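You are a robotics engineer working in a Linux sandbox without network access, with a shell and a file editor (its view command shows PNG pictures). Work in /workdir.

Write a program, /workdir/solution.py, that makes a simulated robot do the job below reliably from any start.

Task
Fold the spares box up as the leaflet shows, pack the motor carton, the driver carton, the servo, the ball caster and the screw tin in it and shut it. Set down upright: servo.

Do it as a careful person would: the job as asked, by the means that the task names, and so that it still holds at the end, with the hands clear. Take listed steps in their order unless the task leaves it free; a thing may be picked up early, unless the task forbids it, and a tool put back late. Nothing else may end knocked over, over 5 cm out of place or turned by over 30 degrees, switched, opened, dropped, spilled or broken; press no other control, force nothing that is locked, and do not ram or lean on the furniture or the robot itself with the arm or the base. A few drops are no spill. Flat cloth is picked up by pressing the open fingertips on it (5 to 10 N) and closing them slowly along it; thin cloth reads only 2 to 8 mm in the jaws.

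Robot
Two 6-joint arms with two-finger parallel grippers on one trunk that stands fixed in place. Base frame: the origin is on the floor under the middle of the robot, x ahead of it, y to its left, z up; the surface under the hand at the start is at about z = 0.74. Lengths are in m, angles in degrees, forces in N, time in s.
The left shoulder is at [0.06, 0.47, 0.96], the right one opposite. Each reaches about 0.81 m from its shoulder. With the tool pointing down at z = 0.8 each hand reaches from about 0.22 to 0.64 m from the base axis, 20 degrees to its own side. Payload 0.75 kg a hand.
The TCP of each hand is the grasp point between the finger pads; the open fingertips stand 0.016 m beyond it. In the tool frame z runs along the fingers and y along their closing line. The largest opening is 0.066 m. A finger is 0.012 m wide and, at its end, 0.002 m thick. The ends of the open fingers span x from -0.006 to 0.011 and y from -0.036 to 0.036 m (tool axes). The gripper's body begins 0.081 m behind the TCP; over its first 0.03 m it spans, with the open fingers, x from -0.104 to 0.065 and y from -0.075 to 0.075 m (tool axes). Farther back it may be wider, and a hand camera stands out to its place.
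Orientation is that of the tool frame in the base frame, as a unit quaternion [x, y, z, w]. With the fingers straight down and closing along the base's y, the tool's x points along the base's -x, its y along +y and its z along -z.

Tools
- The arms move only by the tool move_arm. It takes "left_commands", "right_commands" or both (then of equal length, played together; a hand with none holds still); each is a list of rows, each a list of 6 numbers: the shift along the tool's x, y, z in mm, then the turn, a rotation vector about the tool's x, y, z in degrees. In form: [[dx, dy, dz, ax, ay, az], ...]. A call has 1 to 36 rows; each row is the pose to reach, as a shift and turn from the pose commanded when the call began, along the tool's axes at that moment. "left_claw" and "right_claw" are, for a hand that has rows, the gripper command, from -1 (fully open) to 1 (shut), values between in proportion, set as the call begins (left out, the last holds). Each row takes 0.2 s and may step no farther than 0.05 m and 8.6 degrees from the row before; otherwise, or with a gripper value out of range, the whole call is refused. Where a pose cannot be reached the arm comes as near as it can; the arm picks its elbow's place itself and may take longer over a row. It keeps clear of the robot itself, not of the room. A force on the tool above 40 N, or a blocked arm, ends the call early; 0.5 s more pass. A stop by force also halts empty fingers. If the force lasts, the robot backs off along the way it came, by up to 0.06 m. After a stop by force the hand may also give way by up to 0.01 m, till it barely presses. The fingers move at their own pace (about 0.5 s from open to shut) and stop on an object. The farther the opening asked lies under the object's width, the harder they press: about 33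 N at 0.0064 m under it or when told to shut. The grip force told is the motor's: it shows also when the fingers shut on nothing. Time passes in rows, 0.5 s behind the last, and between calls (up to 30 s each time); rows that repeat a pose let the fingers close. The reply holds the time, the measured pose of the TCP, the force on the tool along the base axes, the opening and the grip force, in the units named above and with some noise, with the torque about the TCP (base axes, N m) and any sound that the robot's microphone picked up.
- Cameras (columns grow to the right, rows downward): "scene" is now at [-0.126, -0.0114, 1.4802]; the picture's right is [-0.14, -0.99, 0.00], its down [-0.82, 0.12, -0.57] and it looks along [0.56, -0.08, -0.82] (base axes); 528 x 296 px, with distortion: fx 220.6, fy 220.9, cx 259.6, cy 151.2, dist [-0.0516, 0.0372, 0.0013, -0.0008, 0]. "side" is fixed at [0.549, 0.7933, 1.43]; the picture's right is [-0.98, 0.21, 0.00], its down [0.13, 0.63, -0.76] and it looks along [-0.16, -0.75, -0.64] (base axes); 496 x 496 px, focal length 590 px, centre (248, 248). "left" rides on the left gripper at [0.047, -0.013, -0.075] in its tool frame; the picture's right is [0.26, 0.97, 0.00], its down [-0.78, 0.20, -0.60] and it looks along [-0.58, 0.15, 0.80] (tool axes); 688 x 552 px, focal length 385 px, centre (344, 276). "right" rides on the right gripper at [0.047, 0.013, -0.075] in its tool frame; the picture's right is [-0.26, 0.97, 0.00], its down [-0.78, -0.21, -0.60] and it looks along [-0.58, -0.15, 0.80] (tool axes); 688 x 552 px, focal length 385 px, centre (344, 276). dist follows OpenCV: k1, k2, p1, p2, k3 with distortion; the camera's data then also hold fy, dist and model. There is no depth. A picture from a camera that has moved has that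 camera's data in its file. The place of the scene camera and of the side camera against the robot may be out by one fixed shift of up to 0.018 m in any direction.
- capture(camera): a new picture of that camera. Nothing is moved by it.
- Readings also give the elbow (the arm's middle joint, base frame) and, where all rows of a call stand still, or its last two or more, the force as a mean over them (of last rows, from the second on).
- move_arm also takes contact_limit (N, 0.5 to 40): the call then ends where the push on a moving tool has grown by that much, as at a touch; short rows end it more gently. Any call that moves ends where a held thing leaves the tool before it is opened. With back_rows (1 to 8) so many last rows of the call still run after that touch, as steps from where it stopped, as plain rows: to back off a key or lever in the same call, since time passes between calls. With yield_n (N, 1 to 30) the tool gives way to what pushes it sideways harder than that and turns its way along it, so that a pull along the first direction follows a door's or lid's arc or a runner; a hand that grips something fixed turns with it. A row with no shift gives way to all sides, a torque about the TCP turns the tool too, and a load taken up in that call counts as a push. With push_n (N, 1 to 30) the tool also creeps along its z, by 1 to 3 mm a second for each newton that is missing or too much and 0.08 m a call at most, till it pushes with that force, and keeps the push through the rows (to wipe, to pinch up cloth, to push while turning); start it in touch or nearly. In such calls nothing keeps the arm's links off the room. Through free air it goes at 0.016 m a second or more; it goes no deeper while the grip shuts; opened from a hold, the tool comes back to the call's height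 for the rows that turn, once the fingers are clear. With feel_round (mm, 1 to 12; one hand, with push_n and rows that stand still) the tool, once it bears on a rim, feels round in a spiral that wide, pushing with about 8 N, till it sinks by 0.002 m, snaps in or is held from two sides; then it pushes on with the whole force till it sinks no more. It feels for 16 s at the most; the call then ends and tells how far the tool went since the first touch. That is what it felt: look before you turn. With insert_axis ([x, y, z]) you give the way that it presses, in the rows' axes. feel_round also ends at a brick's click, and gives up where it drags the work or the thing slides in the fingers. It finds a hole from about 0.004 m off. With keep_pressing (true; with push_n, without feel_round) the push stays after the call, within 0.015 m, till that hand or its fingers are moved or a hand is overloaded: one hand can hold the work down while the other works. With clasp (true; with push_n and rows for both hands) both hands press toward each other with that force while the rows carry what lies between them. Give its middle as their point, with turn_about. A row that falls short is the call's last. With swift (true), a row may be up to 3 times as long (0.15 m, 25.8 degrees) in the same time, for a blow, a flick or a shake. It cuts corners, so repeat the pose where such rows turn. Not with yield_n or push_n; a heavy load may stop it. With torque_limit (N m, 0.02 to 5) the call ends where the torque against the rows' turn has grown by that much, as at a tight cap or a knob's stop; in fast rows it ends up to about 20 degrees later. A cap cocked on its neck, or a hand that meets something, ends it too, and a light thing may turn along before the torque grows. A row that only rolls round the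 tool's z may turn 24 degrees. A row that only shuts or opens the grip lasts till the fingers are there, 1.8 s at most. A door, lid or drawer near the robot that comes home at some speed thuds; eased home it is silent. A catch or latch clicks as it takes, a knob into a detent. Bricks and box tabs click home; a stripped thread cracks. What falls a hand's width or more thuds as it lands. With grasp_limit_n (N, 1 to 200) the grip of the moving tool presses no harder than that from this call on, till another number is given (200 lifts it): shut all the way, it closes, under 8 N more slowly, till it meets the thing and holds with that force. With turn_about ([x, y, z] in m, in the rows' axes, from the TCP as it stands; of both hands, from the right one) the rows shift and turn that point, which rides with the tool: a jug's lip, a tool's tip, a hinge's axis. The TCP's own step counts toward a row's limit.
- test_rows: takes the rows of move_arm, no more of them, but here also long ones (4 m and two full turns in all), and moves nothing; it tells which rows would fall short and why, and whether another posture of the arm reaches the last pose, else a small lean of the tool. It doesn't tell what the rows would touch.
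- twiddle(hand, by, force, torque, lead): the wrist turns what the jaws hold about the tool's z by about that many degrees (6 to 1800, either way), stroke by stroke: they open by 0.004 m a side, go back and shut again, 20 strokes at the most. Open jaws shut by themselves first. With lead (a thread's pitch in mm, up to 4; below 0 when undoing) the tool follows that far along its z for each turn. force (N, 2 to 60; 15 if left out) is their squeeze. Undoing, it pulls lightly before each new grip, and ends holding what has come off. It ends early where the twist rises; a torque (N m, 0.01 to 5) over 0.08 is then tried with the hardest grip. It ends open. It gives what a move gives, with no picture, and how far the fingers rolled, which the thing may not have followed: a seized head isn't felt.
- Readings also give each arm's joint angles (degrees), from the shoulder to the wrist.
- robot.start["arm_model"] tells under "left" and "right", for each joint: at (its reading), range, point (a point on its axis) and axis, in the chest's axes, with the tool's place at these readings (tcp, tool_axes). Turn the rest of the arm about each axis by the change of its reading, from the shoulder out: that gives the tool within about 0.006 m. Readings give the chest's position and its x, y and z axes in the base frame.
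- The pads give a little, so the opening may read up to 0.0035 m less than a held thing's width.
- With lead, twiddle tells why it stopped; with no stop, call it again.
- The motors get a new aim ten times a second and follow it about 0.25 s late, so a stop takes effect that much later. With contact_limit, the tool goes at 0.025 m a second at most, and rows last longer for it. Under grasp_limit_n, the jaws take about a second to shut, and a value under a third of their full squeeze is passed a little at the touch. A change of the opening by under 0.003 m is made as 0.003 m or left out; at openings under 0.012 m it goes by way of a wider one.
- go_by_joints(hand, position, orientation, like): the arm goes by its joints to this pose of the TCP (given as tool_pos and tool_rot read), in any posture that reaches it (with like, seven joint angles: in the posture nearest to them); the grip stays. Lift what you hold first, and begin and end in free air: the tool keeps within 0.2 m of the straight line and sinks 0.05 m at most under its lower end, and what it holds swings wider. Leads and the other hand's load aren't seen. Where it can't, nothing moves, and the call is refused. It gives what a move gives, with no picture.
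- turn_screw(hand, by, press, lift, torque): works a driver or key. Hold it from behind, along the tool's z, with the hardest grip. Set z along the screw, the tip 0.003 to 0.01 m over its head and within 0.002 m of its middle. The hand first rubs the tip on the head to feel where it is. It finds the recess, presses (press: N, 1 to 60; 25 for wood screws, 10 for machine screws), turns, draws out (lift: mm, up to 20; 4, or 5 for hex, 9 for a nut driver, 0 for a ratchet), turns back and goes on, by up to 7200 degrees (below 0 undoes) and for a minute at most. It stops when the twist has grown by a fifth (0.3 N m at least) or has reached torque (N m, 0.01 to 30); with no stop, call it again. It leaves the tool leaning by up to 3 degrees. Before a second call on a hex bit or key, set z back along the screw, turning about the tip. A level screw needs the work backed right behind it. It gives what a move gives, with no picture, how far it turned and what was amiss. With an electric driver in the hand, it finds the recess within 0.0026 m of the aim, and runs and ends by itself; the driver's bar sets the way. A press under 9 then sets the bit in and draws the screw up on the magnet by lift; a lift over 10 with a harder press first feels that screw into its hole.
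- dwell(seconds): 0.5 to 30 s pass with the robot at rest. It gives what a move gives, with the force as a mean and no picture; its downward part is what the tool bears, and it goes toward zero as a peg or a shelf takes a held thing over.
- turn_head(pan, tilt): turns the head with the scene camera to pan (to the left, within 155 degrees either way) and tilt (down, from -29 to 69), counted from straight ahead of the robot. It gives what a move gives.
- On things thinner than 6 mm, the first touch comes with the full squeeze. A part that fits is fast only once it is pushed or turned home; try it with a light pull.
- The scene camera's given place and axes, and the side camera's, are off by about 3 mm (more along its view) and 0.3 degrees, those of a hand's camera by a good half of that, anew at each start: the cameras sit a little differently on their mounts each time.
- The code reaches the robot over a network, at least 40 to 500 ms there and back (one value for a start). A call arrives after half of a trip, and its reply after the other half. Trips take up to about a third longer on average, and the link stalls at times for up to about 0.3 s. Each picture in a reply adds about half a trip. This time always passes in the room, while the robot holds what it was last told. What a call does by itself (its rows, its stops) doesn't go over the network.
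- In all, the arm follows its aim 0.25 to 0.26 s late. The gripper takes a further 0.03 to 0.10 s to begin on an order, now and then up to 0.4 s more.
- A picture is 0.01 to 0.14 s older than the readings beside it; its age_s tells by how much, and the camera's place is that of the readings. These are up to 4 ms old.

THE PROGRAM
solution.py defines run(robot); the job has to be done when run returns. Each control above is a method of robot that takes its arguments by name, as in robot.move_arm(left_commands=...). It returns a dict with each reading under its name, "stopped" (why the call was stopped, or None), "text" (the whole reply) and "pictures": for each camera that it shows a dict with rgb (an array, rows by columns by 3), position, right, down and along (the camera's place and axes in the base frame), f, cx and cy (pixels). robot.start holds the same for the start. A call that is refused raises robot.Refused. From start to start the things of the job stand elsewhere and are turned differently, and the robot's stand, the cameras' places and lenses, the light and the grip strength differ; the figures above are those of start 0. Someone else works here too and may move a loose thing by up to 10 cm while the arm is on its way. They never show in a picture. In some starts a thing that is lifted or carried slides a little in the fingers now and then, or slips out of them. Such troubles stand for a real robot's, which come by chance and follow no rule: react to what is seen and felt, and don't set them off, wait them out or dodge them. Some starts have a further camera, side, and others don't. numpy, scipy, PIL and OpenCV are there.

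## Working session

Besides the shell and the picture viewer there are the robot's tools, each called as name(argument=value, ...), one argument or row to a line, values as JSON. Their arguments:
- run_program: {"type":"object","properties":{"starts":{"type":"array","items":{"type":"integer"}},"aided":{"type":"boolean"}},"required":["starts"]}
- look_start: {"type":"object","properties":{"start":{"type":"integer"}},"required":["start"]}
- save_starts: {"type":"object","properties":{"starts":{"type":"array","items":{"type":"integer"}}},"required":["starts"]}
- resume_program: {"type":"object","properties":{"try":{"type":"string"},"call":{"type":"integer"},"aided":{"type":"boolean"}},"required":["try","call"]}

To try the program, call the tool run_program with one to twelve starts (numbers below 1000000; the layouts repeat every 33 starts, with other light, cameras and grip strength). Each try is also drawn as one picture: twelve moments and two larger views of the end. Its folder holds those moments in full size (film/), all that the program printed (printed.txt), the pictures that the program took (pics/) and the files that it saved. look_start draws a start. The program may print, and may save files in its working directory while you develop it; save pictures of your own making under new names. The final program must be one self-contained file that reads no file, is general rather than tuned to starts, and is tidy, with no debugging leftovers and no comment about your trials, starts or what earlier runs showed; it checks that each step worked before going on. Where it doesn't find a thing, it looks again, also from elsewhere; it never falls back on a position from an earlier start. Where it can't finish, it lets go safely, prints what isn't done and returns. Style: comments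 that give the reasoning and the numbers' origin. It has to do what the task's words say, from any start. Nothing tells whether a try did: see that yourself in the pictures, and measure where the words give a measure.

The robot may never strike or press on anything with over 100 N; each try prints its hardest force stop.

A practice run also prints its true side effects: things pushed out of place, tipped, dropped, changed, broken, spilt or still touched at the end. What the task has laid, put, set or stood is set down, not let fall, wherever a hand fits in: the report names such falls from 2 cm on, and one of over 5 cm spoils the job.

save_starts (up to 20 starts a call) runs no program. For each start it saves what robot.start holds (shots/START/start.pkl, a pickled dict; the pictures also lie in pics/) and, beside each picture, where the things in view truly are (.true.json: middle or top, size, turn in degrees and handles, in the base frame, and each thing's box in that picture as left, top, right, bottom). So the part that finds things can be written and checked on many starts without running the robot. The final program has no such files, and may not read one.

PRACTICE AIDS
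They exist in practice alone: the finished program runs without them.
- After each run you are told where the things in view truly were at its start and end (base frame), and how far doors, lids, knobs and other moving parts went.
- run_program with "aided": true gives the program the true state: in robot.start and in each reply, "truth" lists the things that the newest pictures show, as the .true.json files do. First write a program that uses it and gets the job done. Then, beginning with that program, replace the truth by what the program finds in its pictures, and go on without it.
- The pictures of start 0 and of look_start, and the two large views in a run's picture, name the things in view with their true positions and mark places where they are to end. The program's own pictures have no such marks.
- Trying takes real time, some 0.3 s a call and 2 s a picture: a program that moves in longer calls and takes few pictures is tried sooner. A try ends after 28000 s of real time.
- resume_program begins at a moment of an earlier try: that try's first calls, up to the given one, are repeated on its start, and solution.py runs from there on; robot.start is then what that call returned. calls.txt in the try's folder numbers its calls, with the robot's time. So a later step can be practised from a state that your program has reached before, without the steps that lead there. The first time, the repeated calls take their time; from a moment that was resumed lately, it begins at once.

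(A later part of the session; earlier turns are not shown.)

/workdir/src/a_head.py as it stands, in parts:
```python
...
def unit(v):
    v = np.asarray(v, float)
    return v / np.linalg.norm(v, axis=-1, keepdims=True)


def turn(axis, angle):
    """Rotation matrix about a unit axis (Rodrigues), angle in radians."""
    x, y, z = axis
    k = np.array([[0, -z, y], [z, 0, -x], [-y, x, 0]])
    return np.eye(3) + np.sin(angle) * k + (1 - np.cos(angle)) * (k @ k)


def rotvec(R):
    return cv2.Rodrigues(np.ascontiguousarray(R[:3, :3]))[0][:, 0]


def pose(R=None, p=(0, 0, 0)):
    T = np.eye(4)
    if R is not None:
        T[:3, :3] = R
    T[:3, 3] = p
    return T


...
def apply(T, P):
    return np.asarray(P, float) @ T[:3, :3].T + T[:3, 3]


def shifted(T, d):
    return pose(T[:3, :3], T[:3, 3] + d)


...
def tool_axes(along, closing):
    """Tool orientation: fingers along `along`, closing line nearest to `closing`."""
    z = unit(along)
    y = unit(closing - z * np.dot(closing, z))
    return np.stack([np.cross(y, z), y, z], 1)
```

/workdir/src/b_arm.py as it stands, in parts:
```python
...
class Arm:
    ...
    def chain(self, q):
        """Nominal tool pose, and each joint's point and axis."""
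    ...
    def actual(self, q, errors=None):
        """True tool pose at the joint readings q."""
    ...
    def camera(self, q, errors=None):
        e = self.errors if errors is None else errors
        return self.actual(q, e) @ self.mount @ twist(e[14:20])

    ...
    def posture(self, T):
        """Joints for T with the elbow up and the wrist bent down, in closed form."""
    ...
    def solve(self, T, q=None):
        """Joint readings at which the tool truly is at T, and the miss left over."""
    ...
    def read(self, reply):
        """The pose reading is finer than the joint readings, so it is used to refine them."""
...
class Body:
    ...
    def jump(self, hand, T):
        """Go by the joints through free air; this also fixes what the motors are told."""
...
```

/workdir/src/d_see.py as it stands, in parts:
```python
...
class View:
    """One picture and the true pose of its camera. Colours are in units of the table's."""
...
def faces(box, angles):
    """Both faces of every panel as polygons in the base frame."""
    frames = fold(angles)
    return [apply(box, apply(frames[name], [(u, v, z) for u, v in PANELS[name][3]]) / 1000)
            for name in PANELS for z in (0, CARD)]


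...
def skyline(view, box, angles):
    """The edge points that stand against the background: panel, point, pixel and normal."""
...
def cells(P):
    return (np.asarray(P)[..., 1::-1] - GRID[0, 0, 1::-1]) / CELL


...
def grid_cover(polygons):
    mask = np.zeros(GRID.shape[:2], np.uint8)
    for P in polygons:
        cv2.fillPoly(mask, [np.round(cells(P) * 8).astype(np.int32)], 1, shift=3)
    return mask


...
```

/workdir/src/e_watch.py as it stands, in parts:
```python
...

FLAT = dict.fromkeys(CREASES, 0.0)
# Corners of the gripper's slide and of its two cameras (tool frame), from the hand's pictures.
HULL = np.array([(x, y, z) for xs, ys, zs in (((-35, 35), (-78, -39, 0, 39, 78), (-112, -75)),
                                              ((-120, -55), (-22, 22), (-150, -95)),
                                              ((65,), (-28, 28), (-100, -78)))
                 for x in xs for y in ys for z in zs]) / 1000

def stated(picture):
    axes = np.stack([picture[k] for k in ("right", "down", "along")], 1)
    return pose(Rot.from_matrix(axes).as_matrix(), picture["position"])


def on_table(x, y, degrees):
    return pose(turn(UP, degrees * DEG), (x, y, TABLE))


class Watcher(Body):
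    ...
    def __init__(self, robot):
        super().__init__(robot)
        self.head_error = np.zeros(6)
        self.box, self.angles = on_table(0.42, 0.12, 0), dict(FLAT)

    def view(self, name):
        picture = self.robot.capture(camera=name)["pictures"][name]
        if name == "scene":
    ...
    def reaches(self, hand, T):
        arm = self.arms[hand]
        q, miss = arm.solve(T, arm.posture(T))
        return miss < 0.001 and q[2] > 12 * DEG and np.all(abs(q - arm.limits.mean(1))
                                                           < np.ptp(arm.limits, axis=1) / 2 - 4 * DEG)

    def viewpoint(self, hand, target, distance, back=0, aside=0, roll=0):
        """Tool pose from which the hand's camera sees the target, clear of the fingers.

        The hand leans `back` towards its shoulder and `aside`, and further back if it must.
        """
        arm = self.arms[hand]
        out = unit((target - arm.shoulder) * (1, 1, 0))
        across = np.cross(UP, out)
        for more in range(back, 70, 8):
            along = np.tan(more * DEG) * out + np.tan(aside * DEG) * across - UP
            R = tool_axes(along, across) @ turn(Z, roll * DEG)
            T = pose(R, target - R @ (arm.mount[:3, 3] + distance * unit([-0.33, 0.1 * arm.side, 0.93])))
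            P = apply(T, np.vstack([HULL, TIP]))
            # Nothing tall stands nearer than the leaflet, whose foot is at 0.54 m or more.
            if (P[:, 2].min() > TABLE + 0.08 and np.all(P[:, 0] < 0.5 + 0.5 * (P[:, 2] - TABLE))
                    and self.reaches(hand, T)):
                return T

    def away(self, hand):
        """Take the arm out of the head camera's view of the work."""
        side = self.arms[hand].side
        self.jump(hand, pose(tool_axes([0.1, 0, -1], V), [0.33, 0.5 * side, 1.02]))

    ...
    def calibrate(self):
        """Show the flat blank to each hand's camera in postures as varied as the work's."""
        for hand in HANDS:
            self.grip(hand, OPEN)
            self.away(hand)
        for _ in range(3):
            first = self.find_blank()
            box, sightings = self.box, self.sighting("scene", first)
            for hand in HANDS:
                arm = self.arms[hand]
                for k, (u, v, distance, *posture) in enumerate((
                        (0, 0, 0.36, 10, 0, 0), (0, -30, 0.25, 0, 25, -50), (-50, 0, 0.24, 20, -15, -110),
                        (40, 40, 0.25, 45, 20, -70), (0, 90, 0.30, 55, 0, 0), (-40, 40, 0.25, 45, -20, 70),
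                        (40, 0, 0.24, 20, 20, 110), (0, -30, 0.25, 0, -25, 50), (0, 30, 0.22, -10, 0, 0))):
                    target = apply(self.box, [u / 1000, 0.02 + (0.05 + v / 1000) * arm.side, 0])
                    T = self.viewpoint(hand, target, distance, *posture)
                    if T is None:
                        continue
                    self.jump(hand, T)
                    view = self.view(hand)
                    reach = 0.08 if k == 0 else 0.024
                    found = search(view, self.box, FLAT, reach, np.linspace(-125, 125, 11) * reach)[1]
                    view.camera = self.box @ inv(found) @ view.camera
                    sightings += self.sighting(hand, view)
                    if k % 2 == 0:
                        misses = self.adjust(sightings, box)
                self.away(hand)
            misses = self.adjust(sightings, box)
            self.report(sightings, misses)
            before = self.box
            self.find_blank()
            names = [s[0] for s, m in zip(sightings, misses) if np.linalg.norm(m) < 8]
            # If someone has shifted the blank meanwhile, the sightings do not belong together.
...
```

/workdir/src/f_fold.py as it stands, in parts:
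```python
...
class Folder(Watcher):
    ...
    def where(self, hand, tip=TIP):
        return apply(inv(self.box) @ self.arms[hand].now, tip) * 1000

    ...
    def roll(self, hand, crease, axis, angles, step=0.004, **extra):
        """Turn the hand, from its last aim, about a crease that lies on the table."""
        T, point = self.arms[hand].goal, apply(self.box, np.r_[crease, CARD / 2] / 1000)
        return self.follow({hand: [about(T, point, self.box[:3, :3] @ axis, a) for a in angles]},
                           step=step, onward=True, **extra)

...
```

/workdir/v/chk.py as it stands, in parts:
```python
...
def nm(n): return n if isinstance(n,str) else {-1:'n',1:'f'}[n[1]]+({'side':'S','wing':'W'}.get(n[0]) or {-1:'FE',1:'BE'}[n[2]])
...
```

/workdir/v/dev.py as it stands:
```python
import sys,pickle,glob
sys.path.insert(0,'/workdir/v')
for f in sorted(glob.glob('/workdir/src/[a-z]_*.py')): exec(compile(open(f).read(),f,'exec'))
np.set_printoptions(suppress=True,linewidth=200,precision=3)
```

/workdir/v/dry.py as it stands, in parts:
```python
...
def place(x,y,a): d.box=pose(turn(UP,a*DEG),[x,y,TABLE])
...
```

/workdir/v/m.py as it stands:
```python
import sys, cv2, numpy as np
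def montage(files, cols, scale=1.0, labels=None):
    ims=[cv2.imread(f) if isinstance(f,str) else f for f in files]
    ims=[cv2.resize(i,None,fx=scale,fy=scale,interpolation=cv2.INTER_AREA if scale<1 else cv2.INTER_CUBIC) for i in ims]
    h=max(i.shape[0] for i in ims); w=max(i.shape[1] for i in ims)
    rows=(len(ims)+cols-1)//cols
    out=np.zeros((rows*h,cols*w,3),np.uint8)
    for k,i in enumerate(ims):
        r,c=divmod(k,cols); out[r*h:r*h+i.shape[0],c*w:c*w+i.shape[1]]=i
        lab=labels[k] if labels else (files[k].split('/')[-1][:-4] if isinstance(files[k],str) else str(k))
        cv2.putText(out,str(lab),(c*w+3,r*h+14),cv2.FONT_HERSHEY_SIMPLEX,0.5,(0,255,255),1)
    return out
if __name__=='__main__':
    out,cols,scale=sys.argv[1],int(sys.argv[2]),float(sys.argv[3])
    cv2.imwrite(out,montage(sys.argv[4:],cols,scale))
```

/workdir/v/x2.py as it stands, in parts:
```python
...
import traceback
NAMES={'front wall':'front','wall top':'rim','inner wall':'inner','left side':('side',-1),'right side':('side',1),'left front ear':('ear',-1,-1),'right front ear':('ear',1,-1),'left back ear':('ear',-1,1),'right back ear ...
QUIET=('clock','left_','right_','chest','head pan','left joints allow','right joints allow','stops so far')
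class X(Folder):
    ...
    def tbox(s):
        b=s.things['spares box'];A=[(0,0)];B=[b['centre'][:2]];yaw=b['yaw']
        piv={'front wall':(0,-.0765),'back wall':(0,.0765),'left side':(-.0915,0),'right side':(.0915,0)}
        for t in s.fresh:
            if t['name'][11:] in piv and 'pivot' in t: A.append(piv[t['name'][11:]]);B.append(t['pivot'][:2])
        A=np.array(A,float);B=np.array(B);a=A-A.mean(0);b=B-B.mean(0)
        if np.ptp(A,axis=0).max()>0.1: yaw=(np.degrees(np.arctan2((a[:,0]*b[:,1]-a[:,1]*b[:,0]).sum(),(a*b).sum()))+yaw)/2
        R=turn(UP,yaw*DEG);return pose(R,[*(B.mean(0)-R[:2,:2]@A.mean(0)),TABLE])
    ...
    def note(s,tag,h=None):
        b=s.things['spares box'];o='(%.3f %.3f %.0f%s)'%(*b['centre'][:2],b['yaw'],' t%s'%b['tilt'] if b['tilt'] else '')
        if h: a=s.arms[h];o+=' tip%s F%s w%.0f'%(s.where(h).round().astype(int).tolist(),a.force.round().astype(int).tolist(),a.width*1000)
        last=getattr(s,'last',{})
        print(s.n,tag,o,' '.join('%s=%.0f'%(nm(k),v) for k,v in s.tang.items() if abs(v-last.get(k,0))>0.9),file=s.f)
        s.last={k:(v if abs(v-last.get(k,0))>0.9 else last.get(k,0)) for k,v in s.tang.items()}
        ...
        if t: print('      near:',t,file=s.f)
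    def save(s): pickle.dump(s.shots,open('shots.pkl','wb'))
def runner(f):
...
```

```bash
cd /workdir && python3 - <<'E'
import re
s=open('src/e_watch.py').read()
s=s.replace('''        self.box, self.angles = on_table(0.42, 0.12, 0), dict(FLAT)
''','''        self.box, self.angles = on_table(0.42, 0.12, 0), dict(FLAT)
        # Heights over the table. Till it is seen, the leaflet is taken to be as near as can be.
        self.ground = np.maximum(np.clip(2 * (GRID[..., 0] - 0.53), 0, 0.3), PLATFORM)
''')
s=s.replace('''def stated(picture):''','''PLATFORM = np.where(GRID[..., 0] < 0.19, 0.1, 0)      # the robot's own, beside the table


def hand_points(T, width=OPEN):
    """Points on the hand's outside. The fingers widen by 0.026 m over their 0.076 m."""
    fingers = [(0.002 + k * 0.02 * x, side * (width / 2 + 0.002 + k * 0.026), 0.016 - k * 0.076)
               for k in (0, 0.33, 0.67, 1) for side in (-1, 1) for x in (-1.6, 1.2)]
    return apply(T, np.vstack([fingers, HULL]))


def lookup(grid, P):
    col, row = np.round(cells(P)).astype(int).T
    return grid[np.clip(row, 0, grid.shape[0] - 1), np.clip(col, 0, grid.shape[1] - 1)]


def stated(picture):''')
s=s.replace('''            P = apply(T, np.vstack([HULL, TIP]))
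            # Nothing tall stands nearer than the leaflet, whose foot is at 0.54 m or more.
            if (P[:, 2].min() > TABLE + 0.08 and np.all(P[:, 0] < 0.5 + 0.5 * (P[:, 2] - TABLE))
                    and self.reaches(hand, T)):
                return T
''','''            if self.room(T, heights) > 0.05 and self.reaches(hand, T):
                return T
''')
s=s.replace('''        out = unit((target - arm.shoulder) * (1, 1, 0))
''','''        out, heights = unit((target - arm.shoulder) * (1, 1, 0)), self.heights()
''')
s=s.replace('''    def viewpoint(self''','''    def heights(self):
        """How high things stand over each cell, with 0.016 m to spare round the box."""
        card = np.zeros(self.ground.shape, np.float32)
        for P in faces(self.box, self.angles):
            card = np.maximum(card, grid_cover([P]) * np.float32(P[:, 2].max() - TABLE))
        return np.maximum(np.maximum(self.ground, ITEM_HEIGHT), cv2.dilate(card, np.ones((9, 9))))

    def room(self, T, heights, width=OPEN):
        P = hand_points(T, width)
        return np.min(P[:, 2] - TABLE - lookup(heights, P))

    def travel(self, hand, T, depth=2):
        """Go by the joints; where that would swing the hand into something, by a point above."""
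        arm, heights = self.arms[hand], self.heights()
        way = [arm.actual(q) for q in np.linspace(arm.q, arm.solve(T, arm.posture(T))[0], 13)]
        room = [self.room(W, heights) for W in way]
        worst = int(np.argmin(room))
        if depth and room[worst] < min(0.03, room[0] - 0.004, room[-1] - 0.004):
            inward = unit((arm.shoulder - way[worst][:3, 3]) * (1, 1, 0))
            for k in np.arange(0.04, 0.2, 0.02):
                via = shifted(way[worst], k * (UP + 0.5 * inward))
                if self.room(via, heights) > 0.05 and self.reaches(hand, via):
                    self.travel(hand, via, depth - 1)
                    return self.travel(hand, T, depth - 1)
        self.jump(hand, T)

    def viewpoint(self''')
s=s.replace("self.jump(hand, pose(tool_axes([0.1, 0, -1], V)","self.travel(hand, pose(tool_axes([0.1, 0, -1], V)")
a=s.index("                for k, (u, v, distance");b=s.index("                    view = self.view(hand)")
s=s[:a]+'''                for k, (v, distance, back, aside, roll) in enumerate(POSTURES):
                    target = apply(self.box, [0, 0.02 + v * arm.side, 0])
                    T = self.viewpoint(hand, target, distance, back, aside * arm.side, roll * arm.side)
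                    if T is None:
                        continue
                    self.travel(hand, T)
'''+s[b:]
s=s.replace('''FLAT = dict''','''# Views for the calibration: place on the blank, distance, lean back and aside, roll. They
# were picked by covariance analysis to leave about 0.6 mm at the fingertips during the work.
POSTURES = ((0.05, 0.36, 10, 0, 0), (0.09, 0.22, -10, 25, -50), (0.09, 0.22, -10, 45, -150),
            (0.01, 0.28, 60, 25, -150), (0.01, 0.34, 60, -25, -100), (0.09, 0.22, 30, 0, -100),
            (0.09, 0.28, 45, -45, -50), (0.09, 0.34, -10, -45, -50), (0.05, 0.22, -10, -25, 100),
            (0.09, 0.28, 45, -25, 150), (0.05, 0.28, 10, 0, 150), (0.09, 0.34, 45, 45, 100))
ITEM_HEIGHT = 0.032      # of the tallest loose thing, which may stand anywhere
FLAT = dict''')
s=s.replace("if k % 2 == 0:","if k % 3 == 0:")
open('src/e_watch.py','w').write(s)
E
cat > v/x3.py <<'E'
from chk import *
from x2 import NAMES,QUIET
import traceback,time
Top=Job if 'Job' in globals() else Folder
class X(Top):
    """logs against the truth when aided; keeps all pictures"""
    def __init__(s,robot):
        s.f=open('log.txt','w',buffering=1);s.n=-1;s.shots=[];s.tang={};s.tthings={};s.gauge=np.eye(4);s.last={};s.fresh=[];s.marks={}
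        s.t0=time.time();Top.__init__(s,robot)
    def p(s,*a): print(s.n,*a,file=s.f)
    def truth(s,r):
        for t in r.get('truth',[]):
            s.tthings[t['name']]=t
            if 'now' in t and t['name'][11:] in NAMES: s.tang[NAMES[t['name'][11:]]]=t['now']
        s.fresh=r.get('truth',[])
    def take(s,r):
        s.n+=1;s.truth(r)
        for l in r['text'].split('\n'):
            if not l.startswith(QUIET+('taken',)): s.p('#',l[:200])
        return Top.take(s,r)
    def tbox(s):
        if 'spares box' not in s.tthings: return None
        b=s.tthings['spares box'];A=[(0,0)];B=[b['centre'][:2]];yaw=b['yaw']
        piv={'front wall':(0,-.0765),'back wall':(0,.0765),'left side':(-.0915,0),'right side':(.0915,0)}
        for t in s.fresh:
            if t['name'][11:] in piv and 'pivot' in t: A.append(piv[t['name'][11:]]);B.append(t['pivot'][:2])
        A=np.array(A,float);B=np.array(B);a=A-A.mean(0);b=B-B.mean(0)
        if np.ptp(A,axis=0).max()>0.1: yaw=(np.degrees(np.arctan2((a[:,0]*b[:,1]-a[:,1]*b[:,0]).sum(),(a*b).sum()))+yaw)/2
        R=turn(UP,yaw*DEG);return pose(R,[*(B.mean(0)-R[:2,:2]@A.mean(0)),TABLE])
    def shot(s,name):
        r=s.robot.capture(camera=name);s.n+=1;s.truth(r);pic=r['pictures'][name]
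        s.shots.append(dict(n=s.n,cam=name,pic=pic,q={h:s.arms[h].q for h in HANDS},w={h:s.arms[h].width for h in HANDS},ang=dict(s.tang),things=dict(s.tthings),tbox=s.tbox(),gauge=s.gauge,box=s.box,angles=dict(s.angles)))
        return r
    def view(s,name):
        class R:
            def capture(_,camera): return r
        r=s.shot(name);rb=s.robot;s.robot=R()
        try: v=Top.view(s,name)
        finally: s.robot=rb
        s.shots[-1]['camera']=v.camera.copy();return v
    def cap(s,*cams):
        for c in cams:
            if c!='side' or s.has_side: s.shot(c)
    def boxerr(s):
        T=s.tbox()
        if T is None: return ''
        d=inv(s.gauge@T)@s.box;return 'err(%.1f %.1f %.1f)'%(*d[:2,3]*1000,rotvec(d)[2]/DEG)
    def report(s,sightings,misses):
        s.p('calib',' '.join('%s%.1f'%(g[0][0],np.linalg.norm(m)) for g,m in zip(sightings,misses)),s.boxerr(),'t%.0f'%(time.time()-s.t0))
        if s.tbox() is not None: s.gauge=s.box@inv(s.tbox())
        s.sightings=sightings
    def note(s,tag,h=None):
        o=''
        if 'spares box' in s.tthings: b=s.tthings['spares box'];o='(%.3f %.3f %.0f%s)'%(*b['centre'][:2],b['yaw'],' t%s'%b['tilt'] if b['tilt'] else '')
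        if h: a=s.arms[h];o+=' tip%s F%s w%.1f'%(s.where(h).round().astype(int).tolist(),a.force.round().astype(int).tolist(),a.width*1000)
        s.p(tag,o,' '.join('%s=%.0f'%(nm(k),v) for k,v in s.tang.items() if abs(v-s.last.get(k,0))>0.9))
        s.last={k:(v if abs(v-s.last.get(k,0))>0.9 else s.last.get(k,0)) for k,v in s.tang.items()}
    def state(s): return {k:v for k,v in s.__dict__.items() if k not in ('f','robot','shots','marks','reply')}
    def mark(s,tag):
        import copy
        s.marks[s.n]=copy.deepcopy(s.state());s.p('MARK',tag,'t%.0f'%(time.time()-s.t0))
    def save(s):
        pickle.dump(s.shots,open('shots.pkl','wb'));pickle.dump(s.marks,open('marks.pkl','wb'))
def runner(f,resume=None):
    def run(robot):
        if resume:
            e=X.__new__(X);e.__dict__.update(pickle.load(open('/workdir/runs/%s/marks.pkl'%resume[0],'rb'))[resume[1]])
            e.f=open('log.txt','w',buffering=1);e.robot=robot;e.shots=[];e.marks={};e.t0=time.time();e.reply=robot.start
        else: e=X(robot);e.has_side='side' in robot.start['pictures']
        try: f(e)
        except Exception: print(traceback.format_exc()[-700:],file=e.f)
        e.p('END t%.0f'%(time.time()-e.t0));e.save()
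    return run
E
cat > solution.py <<'E'
import sys; sys.path.insert(0,'/workdir/v')
from x3 import *
IT=('motor carton','driver carton','servo','ball caster','screw tin')
def job(e):
    e.calibrate();e.p(*[h+str((e.arms[h].errors/Arm.SPREAD).round(1).tolist()) for h in HANDS]);e.mark('calibrated')
    for n in IT:
        if n in e.tthings:
            c=np.array(e.tthings[n]['centre'])+e.gauge[:3,3]*0
            T=e.viewpoint('right',c,0.24,10,0,0)
            if T is not None: e.travel('right',T);e.view('right')
    e.away('right')
run=runner(job)
E
cat > v/last.sh <<'E'
for d in $(ls -d /workdir/runs/* | grep "/$(ls /workdir/runs | tail -1 | cut -c1-3)_"); do echo $d; cat $d/log.txt; done
E
python3 -c "import solution"
```

```text
(no output)
```

run_program(
  starts=[20,29,11],
  aided=true,
)

```text
start 20: the program ran to its end; ended at 106 s after 53 calls; force stops 0; side effects: none; picture: runs/047_start20/film.png
truly, at the start (base frame, m): spares box middle [0.472, 0.04, 0.741], turned -3.0 degrees; motor carton middle [0.562, -0.17, 0.755], turned -73.0 degrees; spares box inside top [0.472, 0.042, 0.743], turned -3.0 degrees; driver carton middle [0.668, -0.192, 0.749], turned 0.0 degrees; servo middle [0.438, -0.186, 0.755], turned -21.0 degrees; ball caster middle [0.37, -0.187, 0.751], turned -179.0 degrees; screw tin middle [0.3, -0.182, 0.75], turned -163.0 degrees; red lead middle [0.455, -0.282, 0.743]; orange lead middle [0.455, -0.327, 0.743]; red plug middle [0.331, -0.28, 0.746], turned -90.0 degrees; orange plug middle [0.331, -0.325, 0.746], turned -90.0 degrees; yellow lead middle [0.455, -0.372, 0.743]; yellow plug middle [0.331, -0.37, 0.746], turned -90.0 degrees; green lead middle [0.455, -0.417, 0.743]; green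 plug middle [0.331, -0.415, 0.746], turned -90.0 degrees; red plug middle [0.579, -0.28, 0.746], turned -90.0 degrees
truly, at the end (base frame, m): spares box middle [0.472, 0.04, 0.741], turned -3.0 degrees; motor carton middle [0.562, -0.17, 0.755], turned -73.0 degrees; spares box inside top [0.472, 0.042, 0.743], turned -3.0 degrees; driver carton middle [0.668, -0.192, 0.749], turned 0.0 degrees; servo middle [0.438, -0.186, 0.755], turned -21.0 degrees; ball caster middle [0.37, -0.187, 0.751], turned -179.0 degrees; screw tin middle [0.3, -0.182, 0.75], turned -163.0 degrees; green plug middle [0.331, -0.415, 0.746], turned -90.0 degrees; yellow plug middle [0.331, -0.37, 0.746], turned -90.0 degrees; green lead middle [0.455, -0.417, 0.743]; orange plug middle [0.331, -0.325, 0.746], turned -90.0 degrees; yellow lead middle [0.455, -0.372, 0.743]; orange lead middle [0.455, -0.327, 0.743]; red plug middle [0.331, -0.28, 0.746], turned -90.0 degrees; spares box lid flap middle [0.486, 0.323, 0.741], turned to 0.0 degrees (shut 90.0, open 0.0); red lead middle [0.455, -0.282, 0.743]
truly, parts that move: spares box lid flap turns from 90 (shut) to 0 (open) degrees: 0 at the start, 0 to 0 on the way, 0 at the end; spares box left back ear turns from 90 (shut) to 0 (open) degrees: 0 at the start, 0 to 0 on the way, 0 at the end; spares box left lid wing turns from 90 (shut) to 0 (open) degrees: 0 at the start, 0 to 0 on the way, 0 at the end; spares box back wall turns from 90 (shut) to 0 (open) degrees: -0 at the start, -0 to -0 on the way, -0 at the end; spares box lid turns from 90 (shut) to 0 (open) degrees: 0 at the start, 0 to 0 on the way, 0 at the end; spares box left side turns from 90 (shut) to 0 (open) degrees: 0 at the start, 0 to 0 on the way, 0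 at the end; spares box front wall turns from 90 (shut) to 0 (open) degrees: -0 at the start, -0 to -0 on the way, -0 at the end; spares box left front ear turns from 90 (shut) to 0 (open) degrees: -0 at the start, -0 to -0 on the way, -0 at the end

start 29: the program ran to its end; ended at 75 s after 46 calls; force stops 0; side effects: none; picture: runs/047_start29/film.png
truly, at the start (base frame, m): spares box middle [0.437, 0.299, 0.741], turned 24.0 degrees; motor carton middle [0.531, -0.027, 0.755], turned -164.0 degrees; spares box inside top [0.437, 0.301, 0.743], turned 24.0 degrees; driver carton middle [0.383, -0.127, 0.749], turned 79.0 degrees; servo middle [0.551, 0.057, 0.755], turned -178.0 degrees; ball caster middle [0.271, 0.001, 0.751], turned 55.0 degrees; screw tin middle [0.399, -0.011, 0.75], turned 163.0 degrees; spares box left side middle [0.333, 0.252, 0.741], turned to 0.0 degrees (shut 90.0, open 0.0); spares box left front ear middle [0.375, 0.159, 0.741], turned to -0.0 degrees (shut 90.0, open 0.0); spares box left back ear middle [0.293, 0.342, 0.741], turned to 0.0 degrees (shut 90.0, open 0.0); spares box front wall middle [0.478, 0.208, 0.741], turned to -0.0 degrees (shut 90.0, open 0.0); spares box back wall middle [0.397, 0.39, 0.741], turned to -0.0 degrees (shut 90.0, open 0.0); spares box wall top middle [0.489, 0.185, 0.741], turned to -0.0 degrees (shut 90.0, open 0.0); spares box inner wall middle [0.499, 0.162, 0.741], turned to 0.0 degrees (shut 90.0, open 0.0); spares box left lid wing middle [0.262, 0.435, 0.741], turned to 0.0 degrees (shut 90.0, open 0.0); red plug middle [0.331, -0.18, 0.746], turned -90.0 degrees
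truly, at the end (base frame, m): spares box middle [0.437, 0.299, 0.741], turned 24.0 degrees; motor carton middle [0.531, -0.027, 0.755], turned -164.0 degrees; spares box inside top [0.437, 0.301, 0.743], turned 24.0 degrees; driver carton middle [0.383, -0.127, 0.749], turned 79.0 degrees; servo middle [0.551, 0.057, 0.755], turned -178.0 degrees; ball caster middle [0.271, 0.001, 0.751], turned 55.0 degrees; screw tin middle [0.399, -0.011, 0.75], turned 163.0 degrees; spares box lid middle [0.358, 0.475, 0.741], turned to -0.0 degrees (shut 90.0, open 0.0); spares box lid flap middle [0.321, 0.557, 0.741], turned to 0.0 degrees (shut 90.0, open 0.0); spares box left lid wing middle [0.262, 0.435, 0.741], turned to 0.0 degrees (shut 90.0, open 0.0); spares box right lid wing middle [0.452, 0.521, 0.741], turned to 0.0 degrees (shut 90.0, open 0.0); spares box back wall middle [0.397, 0.39, 0.741], turned to -0.0 degrees (shut 90.0, open 0.0); spares box left back ear middle [0.293, 0.342, 0.741], turned to 0.0 degrees (shut 90.0, open 0.0); green plug middle [0.331, -0.315, 0.746], turned -90.0 degrees; spares box right back ear middle [0.501, 0.436, 0.741], turned to 0.0 degrees (shut 90.0, open 0.0); green lead middle [0.455, -0.317, 0.743]
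truly, parts that move: spares box left side turns from 90 (shut) to 0 (open) degrees: 0 at the start, 0 to 0 on the way, 0 at the end; spares box left front ear turns from 90 (shut) to 0 (open) degrees: -0 at the start, -0 to -0 on the way, -0 at the end; spares box left back ear turns from 90 (shut) to 0 (open) degrees: 0 at the start, 0 to 0 on the way, 0 at the end; spares box front wall turns from 90 (shut) to 0 (open) degrees: -0 at the start, -0 to -0 on the way, -0 at the end; spares box back wall turns from 90 (shut) to 0 (open) degrees: -0 at the start, -0 to -0 on the way, -0 at the end; spares box wall top turns from 90 (shut) to 0 (open) degrees: -0 at the start, -0 to -0 on the way, -0 at the end; spares box inner wall turns from 90 (shut) to 0 (open) degrees: 0 at the start, 0 to 0 on the way, 0 at the end; spares box left lid wing turns from 90 (shut) to 0 (open) degrees: 0 at the start, 0 to 0 on the way, 0 at the end

start 11: the program ran to its end; ended at 79 s after 43 calls; force stops 0; side effects: none; picture: runs/047_start11/film.png
truly, at the start (base frame, m): spares box middle [0.389, 0.207, 0.741], turned 28.0 degrees; motor carton middle [0.49, -0.101, 0.755], turned 126.0 degrees; spares box inside top [0.388, 0.208, 0.743], turned 28.0 degrees; driver carton middle [0.593, -0.084, 0.749], turned -155.0 degrees; servo middle [0.436, -0.015, 0.755], turned -152.0 degrees; ball caster middle [0.356, -0.051, 0.751], turned 69.0 degrees; screw tin middle [0.28, 0.033, 0.75], turned -33.0 degrees; red plug middle [0.331, -0.18, 0.746], turned -90.0 degrees; spares box back wall middle [0.343, 0.294, 0.741], turned to -0.0 degrees (shut 90.0, open 0.0); orange plug middle [0.331, -0.225, 0.746], turned -90.0 degrees; spares box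 left front ear middle [0.335, 0.063, 0.741], turned to -0.0 degrees (shut 90.0, open 0.0); red lead middle [0.455, -0.182, 0.743]; spares box right back ear middle [0.444, 0.347, 0.741], turned to 0.0 degrees (shut 90.0, open 0.0); spares box right side middle [0.49, 0.26, 0.741], turned to 0.0 degrees (shut 90.0, open 0.0); orange lead middle [0.455, -0.227, 0.743]; spares box lid middle [0.299, 0.378, 0.741], turned to -0.0 degrees (shut 90.0, open 0.0)
truly, at the end (base frame, m): spares box middle [0.389, 0.207, 0.741], turned 28.0 degrees; motor carton middle [0.49, -0.101, 0.755], turned 126.0 degrees; spares box inside top [0.388, 0.208, 0.743], turned 28.0 degrees; driver carton middle [0.593, -0.084, 0.749], turned -155.0 degrees; servo middle [0.436, -0.015, 0.755], turned -152.0 degrees; ball caster middle [0.356, -0.051, 0.751], turned 69.0 degrees; screw tin middle [0.28, 0.033, 0.75], turned -33.0 degrees; spares box lid flap middle [0.257, 0.457, 0.741], turned to 0.0 degrees (shut 90.0, open 0.0); spares box right lid wing middle [0.39, 0.429, 0.741], turned to 0.0 degrees (shut 90.0, open 0.0); spares box lid middle [0.299, 0.378, 0.741], turned to -0.0 degrees (shut 90.0, open 0.0); green plug middle [0.331, -0.315, 0.746], turned -90.0 degrees; spares box right back ear middle [0.444, 0.347, 0.741], turned to 0.0 degrees (shut 90.0, open 0.0); spares box back wall middle [0.343, 0.294, 0.741], turned to -0.0 degrees (shut 90.0, open 0.0); spares box left lid wing middle [0.205, 0.332, 0.741], turned to 0.0 degrees (shut 90.0, open 0.0); green lead middle [0.455, -0.317, 0.743]; yellow plug middle [0.331, -0.27, 0.746], turned -90.0 degrees
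truly, parts that move: spares box back wall turns from 90 (shut) to 0 (open) degrees: -0 at the start, -0 to -0 on the way, -0 at the end; spares box left front ear turns from 90 (shut) to 0 (open) degrees: -0 at the start, -0 to -0 on the way, -0 at the end; spares box right back ear turns from 90 (shut) to 0 (open) degrees: 0 at the start, 0 to 0 on the way, 0 at the end; spares box right side turns from 90 (shut) to 0 (open) degrees: 0 at the start, 0 to 0 on the way, 0 at the end; spares box lid turns from 90 (shut) to 0 (open) degrees: -0 at the start, -0 to -0 on the way, -0 at the end; spares box lid flap turns from 90 (shut) to 0 (open) degrees: 0 at the start, 0 to 0 on the way, 0 at the end; spares box right lid wing turns from 90 (shut) to 0 (open) degrees: 0 at the start, 0 to 0 on the way, 0 at the end; spares box left lid wing turns from 90 (shut) to 0 (open) degrees: 0 at the start, 0 to 0 on the way, 0 at the end
```

```bash
cd /workdir && sh v/last.sh
```

```text
/workdir/runs/047_start11
30 calib s0.7 l6.5 l2.2 l2.7 l1.2 l6.8 r2.3 r3.0 r3.0 r4.0 r4.3 r3.9 err(-2.7 -1.4 -0.2) t74
32 left[0.3, 0.1, 0.2, 0.0, -0.1, 0.0, 0.1, 0.1, 0.2, -0.7, -0.2, -0.7, -0.2, -0.1, 0.1, -1.0, -0.5, 0.2, -0.7, -0.5] right[0.4, 0.3, 0.1, -0.8, 0.2, 0.1, -0.3, 0.4, -0.6, 0.4, -0.9, -0.5, -0.4, -0.0, -1.4, -0.5, 0.6, -1.6, 0.2, 0.3]
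32 MARK calibrated t78
43 END t95
/workdir/runs/047_start20
42 calib s1.1 l2.1 l3.8 l8.6 l5.1 l2.4 l3.5 l3.4 l4.9 r3.9 r3.4 r3.4 r4.5 r1.3 r3.5 r2.7 r8.2 err(-0.2 0.0 0.1) t112
44 left[0.9, -0.1, -0.1, -0.7, 0.3, 0.3, 0.4, -0.1, -0.6, -0.0, -0.2, 0.6, -0.2, 1.0, -0.0, 0.8, -0.7, -0.3, -0.5, -0.4] right[0.8, 0.6, 0.1, -0.9, -0.1, -0.4, 0.0, 0.5, 0.1, -0.1, -1.8, 0.3, 0.3, 0.7, 0.5, 0.1, -1.2, -0.3, 1.3, 0.8]
44 MARK calibrated t116
53 END t128
/workdir/runs/047_start29
33 calib s2.1 l3.0 l3.8 l1.9 l2.4 l0.8 l7.2 r4.0 r3.8 r5.2 r9.7 r7.5 r2.6 err(1.7 -2.3 0.4) t74
35 left[0.3, 0.0, -0.1, 0.1, -0.1, 0.3, -0.0, 0.2, -0.5, 0.0, -0.3, 0.4, -0.5, 0.8, -1.4, -0.6, -2.2, -0.0, -0.3, -0.1] right[0.6, 0.7, -0.3, -0.5, -0.4, 1.1, -0.4, -0.3, -0.1, 0.8, -0.8, -0.3, -0.7, -0.9, -0.3, 0.3, -0.7, 0.6, -0.3, -0.1]
35 MARK calibrated t78
46 END t95
```

```bash
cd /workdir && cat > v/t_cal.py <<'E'
from x3 import *
from m import montage
d='runs/'+sys.argv[1]
M=pickle.load(open(d+'/marks.pkl','rb'));e=X.__new__(X);e.__dict__.update(M[min(M)]);S=pickle.load(open(d+'/shots.pkl','rb'))
for name,reading,seen,W in e.sightings:
    if name=='scene': continue
    a=e.arms[name];E=inv(e.box@seen)@a.camera(reading);D=abs(seen[2,3]/(seen[2,:3]@unit([0,-.3,1])));P=D*unit([0,-.3,1])
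    tip=apply(inv(a.mount),TIP);sh=[s for s in S if s['cam']==name and np.allclose(s['q'][name],reading)][0]
    G=inv(a.chain(reading)[0]@a.mount)@stated(sh['pic'])
    print(name,np.degrees(reading).round().astype(int),'target',((apply(E,P)-P)*1000).round(1),'rot',(rotvec(E)/DEG).round(2),'tip',((apply(E,tip)-tip)*1000).round(1),'given',(G[:3,3]*1000).round(1),(rotvec(G)/DEG).round(2))
ims=[]
for s in S:
    if s['cam']=='scene' or s['n']>min(M): continue
    v=View(s['pic'],e.arms[s['cam']].camera(s['q'][s['cam']]));im=s['pic']['rgb'][...,::-1].copy()
    for p in skyline(v,e.box,FLAT)[2]: cv2.circle(im,tuple(np.round(p).astype(int)),1,(0,0,255),-1)
    ims.append(im)
cv2.imwrite('pics/t.png',montage(ims,4,0.55))
E
python3 v/t_cal.py 047_start20
```

```text
left [43  7 95  0 68  3] target [-0.1  0.2 -0.1] rot [0.09 0.06 0.08] tip [-0.5  0.5 -0. ] given [1.2 0.9 0. ] [-0.03  0.06 -0.07]
left [ 54  48  59 -21  83  72] target [ 0.3 -0.4 -0.1] rot [-0.27 -0.36  0.06] tip [ 1.  -1.  -0.3] given [0.6 1.4 1.3] [-0.12  0.14 -0.08]
left [  63   18  133 -126   39  -62] target [-1.3 -0.2 -0.1] rot [-0.02  0.15 -0.28] tip [-1.4 -0.3 -0.1] given [-0.9  0.7 -0.7] [-0.03  0.11  0.46]
left [ 32   1 150 142  36 -53] target [-0.1 -1.5 -1.5] rot [ 0.09  0.43 -0.02] tip [-2.  -1.1 -1.4] given [-0.7  2.1  0.6] [-0.15  0.05 -0.07]
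left [ 40  16 114  -4  19 108] target [ 0.1 -0.2  0.1] rot [-0.11 -0.2   0.02] tip [ 0.5 -0.4  0. ] given [-1.1  1.6  0.4] [-0.06  0.03 -0.11]
left [ 2 23 94 47 79 -9] target [0.6 0.1 0.3] rot [ 0.03  0.02 -0.16] tip [0.8 0.2 0.3] given [ 0.2  1.9 -1.1] [-0.   -0.06 -0.02]
left [  9  15 123  79  36 110] target [-0.4  0.  -0.9] rot [ 0.02  0.02 -0.09] tip [-0.4  0.1 -0.9] given [-0.8 -0.1 -1.3] [ 0.07 -0.   -0.12]
left [  36   33   65    3   70 -155] target [0.1 0.8 2. ] rot [0.32 0.4  0.1 ] tip [-1.2  1.8  2.4] given [-0.8 -0.1 -1.1] [ 0.11 -0.17  0.01]
right [52 25 69  0 76  3] target [-0.3 -0.9  0.4] rot [-0.46  0.21 -0.21] tip [-0.9 -3.  -0.3] given [1.6 0.5 1. ] [-0.07  0.05 -0.04]
right [ 63  58  38 -24  86  71] target [ 1.2 -0.7 -8.5] rot [-0.5   0.11 -0.22] tip [ 1.1 -1.8 -8.9] given [ 1.4 -0.3 -0.3] [-0.11  0.07  0.07]
right [  66   28  114 -121   32  -73] target [ 0.3 -0.5 -0.8] rot [-0.27  0.14 -0.04] tip [-0.1 -1.3 -1.1] given [-1.8  0.   0.3] [ 0.12  0.   -0.36]
right [ 43  12 131 140  32 -45] target [ 0.4  0.2 -1.1] rot [ 0.22 -0.29 -0.03] tip [ 1.7  1.2 -0.7] given [-0.5 -1.   0.6] [0.05 0.03 0.02]
right [ 49  27  94   0  28 107] target [-0.1  0.1 -0.1] rot [-0.11 -0.03 -0.04] tip [ 0.  -0.1 -0.2] given [-0.2 -1.4 -0.2] [0.05 0.07 0.03]
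right [ 15  28  90  55  74 -12] target [-0.5 -0.   0.9] rot [0.05 0.03 0.11] tip [-0.8  0.2  1. ] given [ 0.6 -0.1  0.6] [-0.    0.29 -0.02]
right [ 23  25 106  74  36 124] target [-0.  -0.4  0.6] rot [-0.1  -0.02 -0.01] tip [ 0.1 -0.6  0.5] given [-0.9  0.1  1.1] [ 0.07 -0.07  0.06]
right [  44   40   54    5   67 -153] target [-0.2 -0.2  0.5] rot [-0.09 -0.57  0.08] tip [ 1.5 -0.5  0.4] given [-1.9 -0.3  0.9] [-0.03  0.33 -0.11]
```

View /workdir/pics/t.png

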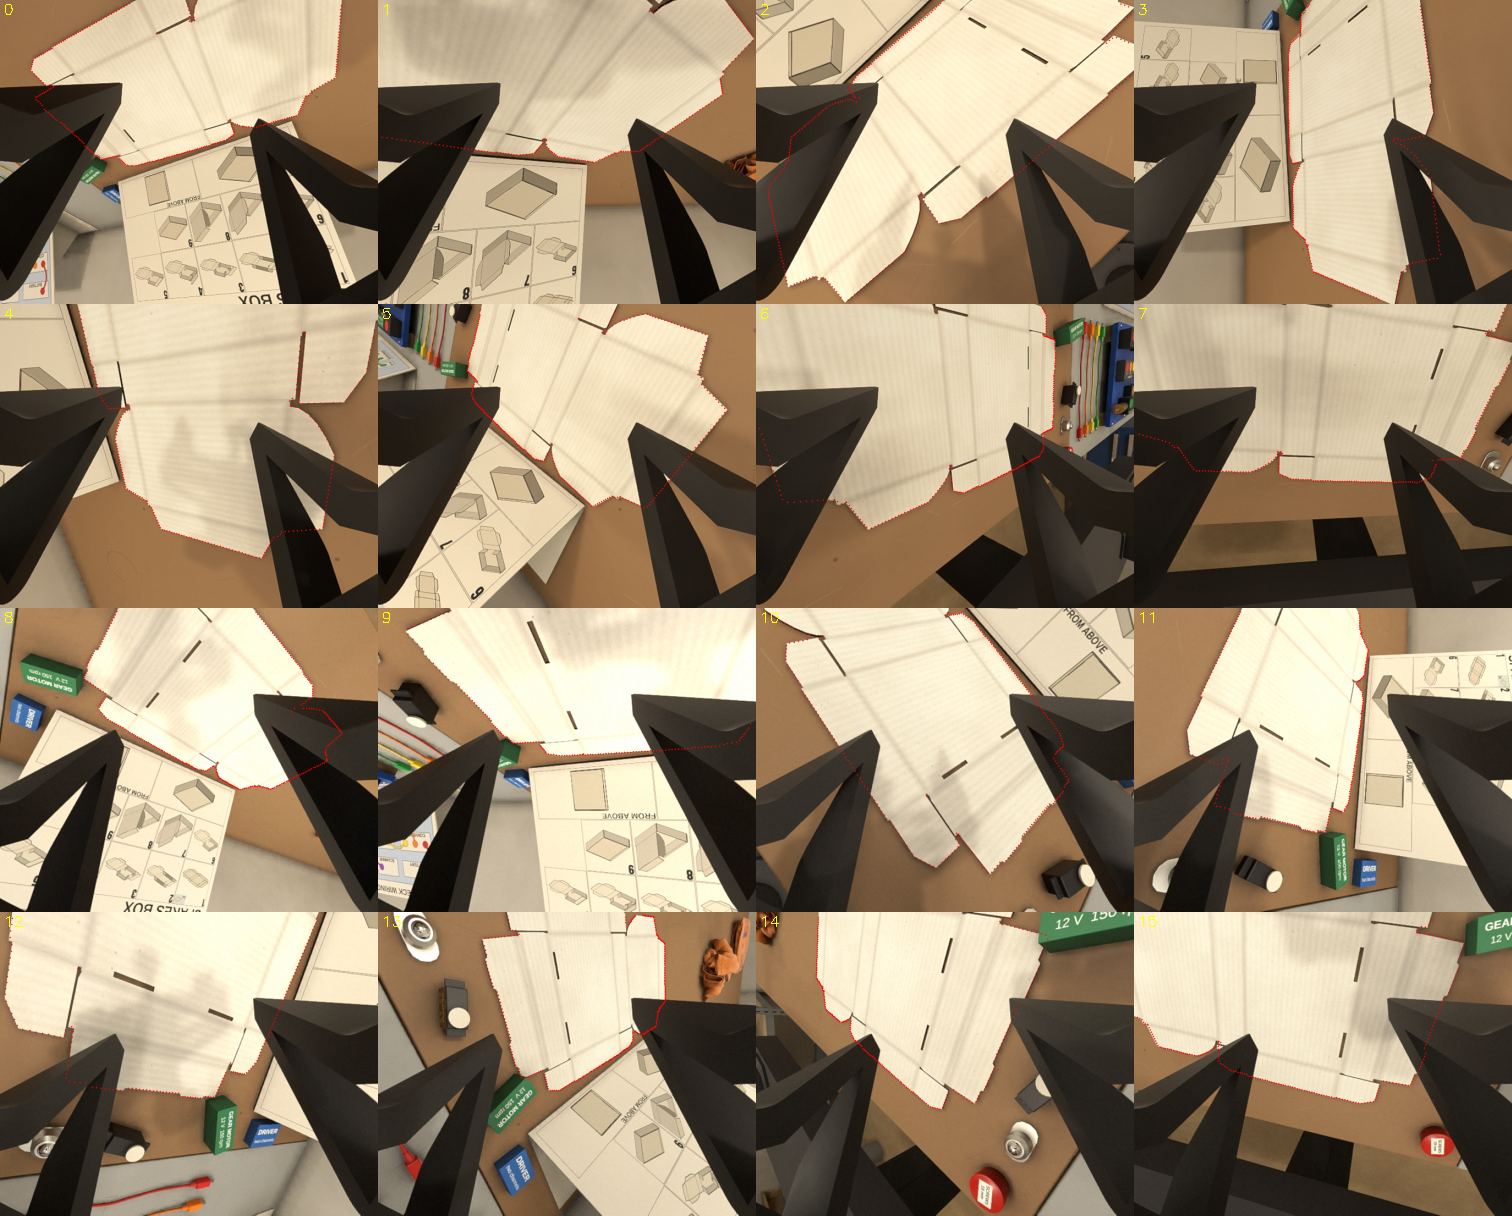

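```bash
cd /workdir && python3 - <<'E'
import sys;sys.path.insert(0,'v')
from x3 import *
for d in ('047_start20','047_start29'):
  d='runs/'+d
  M=pickle.load(open(d+'/marks.pkl','rb'));e=X.__new__(X);e.__dict__.update(M[min(M)]);S=pickle.load(open(d+'/shots.pkl','rb'))
  for s in S:
    if s['cam']!='right': continue
    a=e.arms[s['cam']];C=a.chain(s['q'][s['cam']])[0]@a.mount;G=stated(s['pic'])
    print(s['cam'],((G[:3,3]-C[:3,3])*1000).round(1),(rotvec(G[:3,:3]@C[:3,:3].T)/DEG).round(2),(rotvec(C[:3,:3].T@G[:3,:3])/DEG).round(2),s['pic']['age_s'])
E
cat runs/047_start20/calls.txt | sed -n 5,16p
```

```text
right [ 0.   1.9 -0.2] [ 0.04 -0.06  0.06] [-0.07  0.05 -0.04] 0.038
right [ 0.2  1.5 -0.3] [ 0.05 -0.14  0.03] [-0.11  0.07  0.07] 0.038
right [-1.1  1.2 -0.9] [-0.09 -0.11  0.35] [ 0.12  0.   -0.36] 0.024
right [-0.2  1.  -0.6] [ 0.06 -0.02  0.02] [0.05 0.03 0.02] 0.034
right [-0.4  1.4 -0.3] [ 0.06 -0.06  0.01] [0.05 0.07 0.03] 0.032
right [ 0.3  0.8 -0. ] [ 0.25 -0.15  0.04] [-0.    0.29 -0.02] 0.022
right [-0.7  1.3 -0.2] [ 0.05  0.02 -0.1 ] [ 0.07 -0.07  0.06] 0.036
right [-0.3  2.1 -0.4] [-0.24 -0.05  0.24] [-0.03  0.33 -0.11] 0.047
right [ 1.1  2.2 -0.8] [ 0.03 -0.1   0.07] [-0.09  0.06 -0.05] 0.048
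right [-0.4  1.  -0.3] [-0.    0.01  0.05] [ 0.02  0.03 -0.03] 0.024
right [-1.1  0.6 -1. ] [ 0.01 -0.03  0.07] [-0.03  0.05 -0.05] 0.051
right [-1.2  1.  -0.1] [ 0.01 -0.01  0.21] [ 0.01  0.15 -0.14] 0.042
right [-0.8 -0.3 -0.4] [ 0.23 -0.15 -0.04] [-0.28  0.01  0.03] 0.022
right [-1.3 -0.9 -0.8] [-0.02 -0.26  0.12] [ 0.14  0.19 -0.16] 0.037
right [-0.5 -0.9 -0.4] [ 0.08  0.15 -0.2 ] [-0.05 -0.07  0.25] 0.041
right [-0.4 -1.5 -0.4] [-0.14 -0.1   0.41] [ 0.31  0.03 -0.33] 0.037
right [-1.1 -0.9 -0.8] [ 0.08  0.22 -0.25] [ 0.09 -0.19  0.27] 0.023
right [-1.1 -0.9 -0. ] [ 0.13 -0.13  0.03] [ 0.13 -0.05 -0.11] 0.022
right [-0.4 -0.8 -0.7] [ 0.06 -0.11 -0.08] [-0.13 -0.06  0.05] 0.047
right [-1.1 -1.1 -0.4] [ 0.03  0.   -0.02] [-0.01  0.    0.03] 0.036
right [-0.9 -0.5 -0.3] [ 0.07 -0.11  0.01] [-0.13  0.01 -0.02] 0.037
right [-0.6 -0.7 -0.2] [ 0.02 -0.07  0.04] [-0.06 -0.   -0.07] 0.027
right [-0.1 -0.6 -0.6] [ 0.01 -0.03 -0.1 ] [-0.04 -0.08  0.06] 0.041
5 8.2 s turn_head
6 8.6 s capture
7 11.5 s go_by_joints
8 11.8 s capture
9 14.4 s go_by_joints
10 14.7 s capture
11 18.2 s go_by_joints
12 18.5 s capture
13 23.1 s go_by_joints
14 26.8 s go_by_joints
15 27.1 s capture
16 31.5 s go_by_joints
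```

```bash
cd /workdir && python3 - <<'E'
import sys;sys.path.insert(0,'v')
from dry import *
d.ground=np.maximum(np.clip(2 * (GRID[..., 0] - 0.53), 0, 0.3), PLATFORM)
place(.389,.207,28)
for h in HANDS:
  a=d.arms[h]
  for v,D,bk,asd,ro in POSTURES:
    t=apply(d.box,[0,.02+v*a.side,0]);out=unit((t-a.shoulder)*(1,1,0));ac=np.cross(UP,out)
    R=tool_axes(np.tan(bk*DEG)*out+np.tan(asd*a.side*DEG)*ac-UP,ac)@turn(Z,ro*a.side*DEG)
    T=pose(R,t-R@(a.mount[:3,3]+D*unit([-.33,.1*a.side,.93])))
    print(h,(v,D,bk,asd,ro),'%.3f'%d.room(T,d.heights()),d.reaches(h,T),np.degrees(a.posture(T)).round(),d.viewpoint(h,t,D,bk,asd*a.side,ro*a.side) is not None)
E
```

```text
left (0.05, 0.36, 10, 0, 0) 0.198 True [ 41. -27. 131.  -1.  66.   7.] True
left (0.09, 0.22, -10, 25, -50) 0.048 True [ 55.  22. 108. -20.  71.  81.] True
left (0.09, 0.22, -10, 45, -150) 0.022 True [  62.   38.   94.  -33.   84. -169.] False
left (0.01, 0.28, 60, 25, -150) -0.017 True [  83.    0.  166. -111.   55.  -52.] False
left (0.01, 0.34, 60, -25, -100) 0.016 False [-23. -33. 178.  84.  58. -32.] False
left (0.09, 0.22, 30, 0, -100) 0.050 True [ 39. -15. 155. -22.  10. 129.] False
left (0.09, 0.28, 45, -45, -50) 0.027 True [-39.   7. 153.  55.  65. -80.] False
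left (0.09, 0.34, -10, -45, -50) 0.151 True [ -5.  23.  90.  30. 102.  15.] True
left (0.05, 0.22, -10, -25, 100) 0.056 True [  12.   27.   98.   20.   74. -129.] True
left (0.09, 0.28, 45, -25, 150) 0.032 True [-28.  -8. 155.  68.  53.  90.] False
left (0.05, 0.28, 10, 0, 150) 0.139 True [  28.   -1.  117.    1.   53. -157.] True
left (0.09, 0.34, 45, 45, 100) 0.031 True [112.  -5. 151. -42.  78.  22.] False
right (0.05, 0.36, 10, 0, 0) 0.198 False [65. 47. 31. -0. 92.  2.] True
right (0.09, 0.22, -10, 25, -50) 0.048 False [ 72.  70.   5. -25. 118.  51.] False
right (0.09, 0.22, -10, 45, -150) 0.022 False [ 76.  70.   6. -47. 119. 144.] False
right (0.01, 0.28, 60, 25, -150) 0.002 True [  77.   39.   90. -105.   24.  -97.] False
right (0.01, 0.34, 60, -25, -100) 0.084 True [ 59.  25. 110. 128.  23. -33.] True
right (0.09, 0.22, 30, 0, -100) 0.057 True [ 62.  51.  53.  -2.  46. 103.] True
right (0.09, 0.28, 45, -45, -50) 0.045 True [ 37.  43.  81.  68.  54. -30.] False
right (0.09, 0.34, -10, -45, -50) -0.097 False [ 40.  70.   6.  46. 121.  53.] True
right (0.05, 0.22, -10, -25, 100) 0.050 False [  50.   70.    6.   25.  117. -101.] False
right (0.09, 0.28, 45, -25, 150) 0.079 True [ 42.  41.  76.  55.  38. 147.] True
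right (0.05, 0.28, 10, 0, 150) 0.139 False [  59.   41.   31.    0.   98. -153.] True
right (0.09, 0.34, 45, 45, 100) 0.038 True [ 85.  33.  89. -66.  57. -21.] False
```

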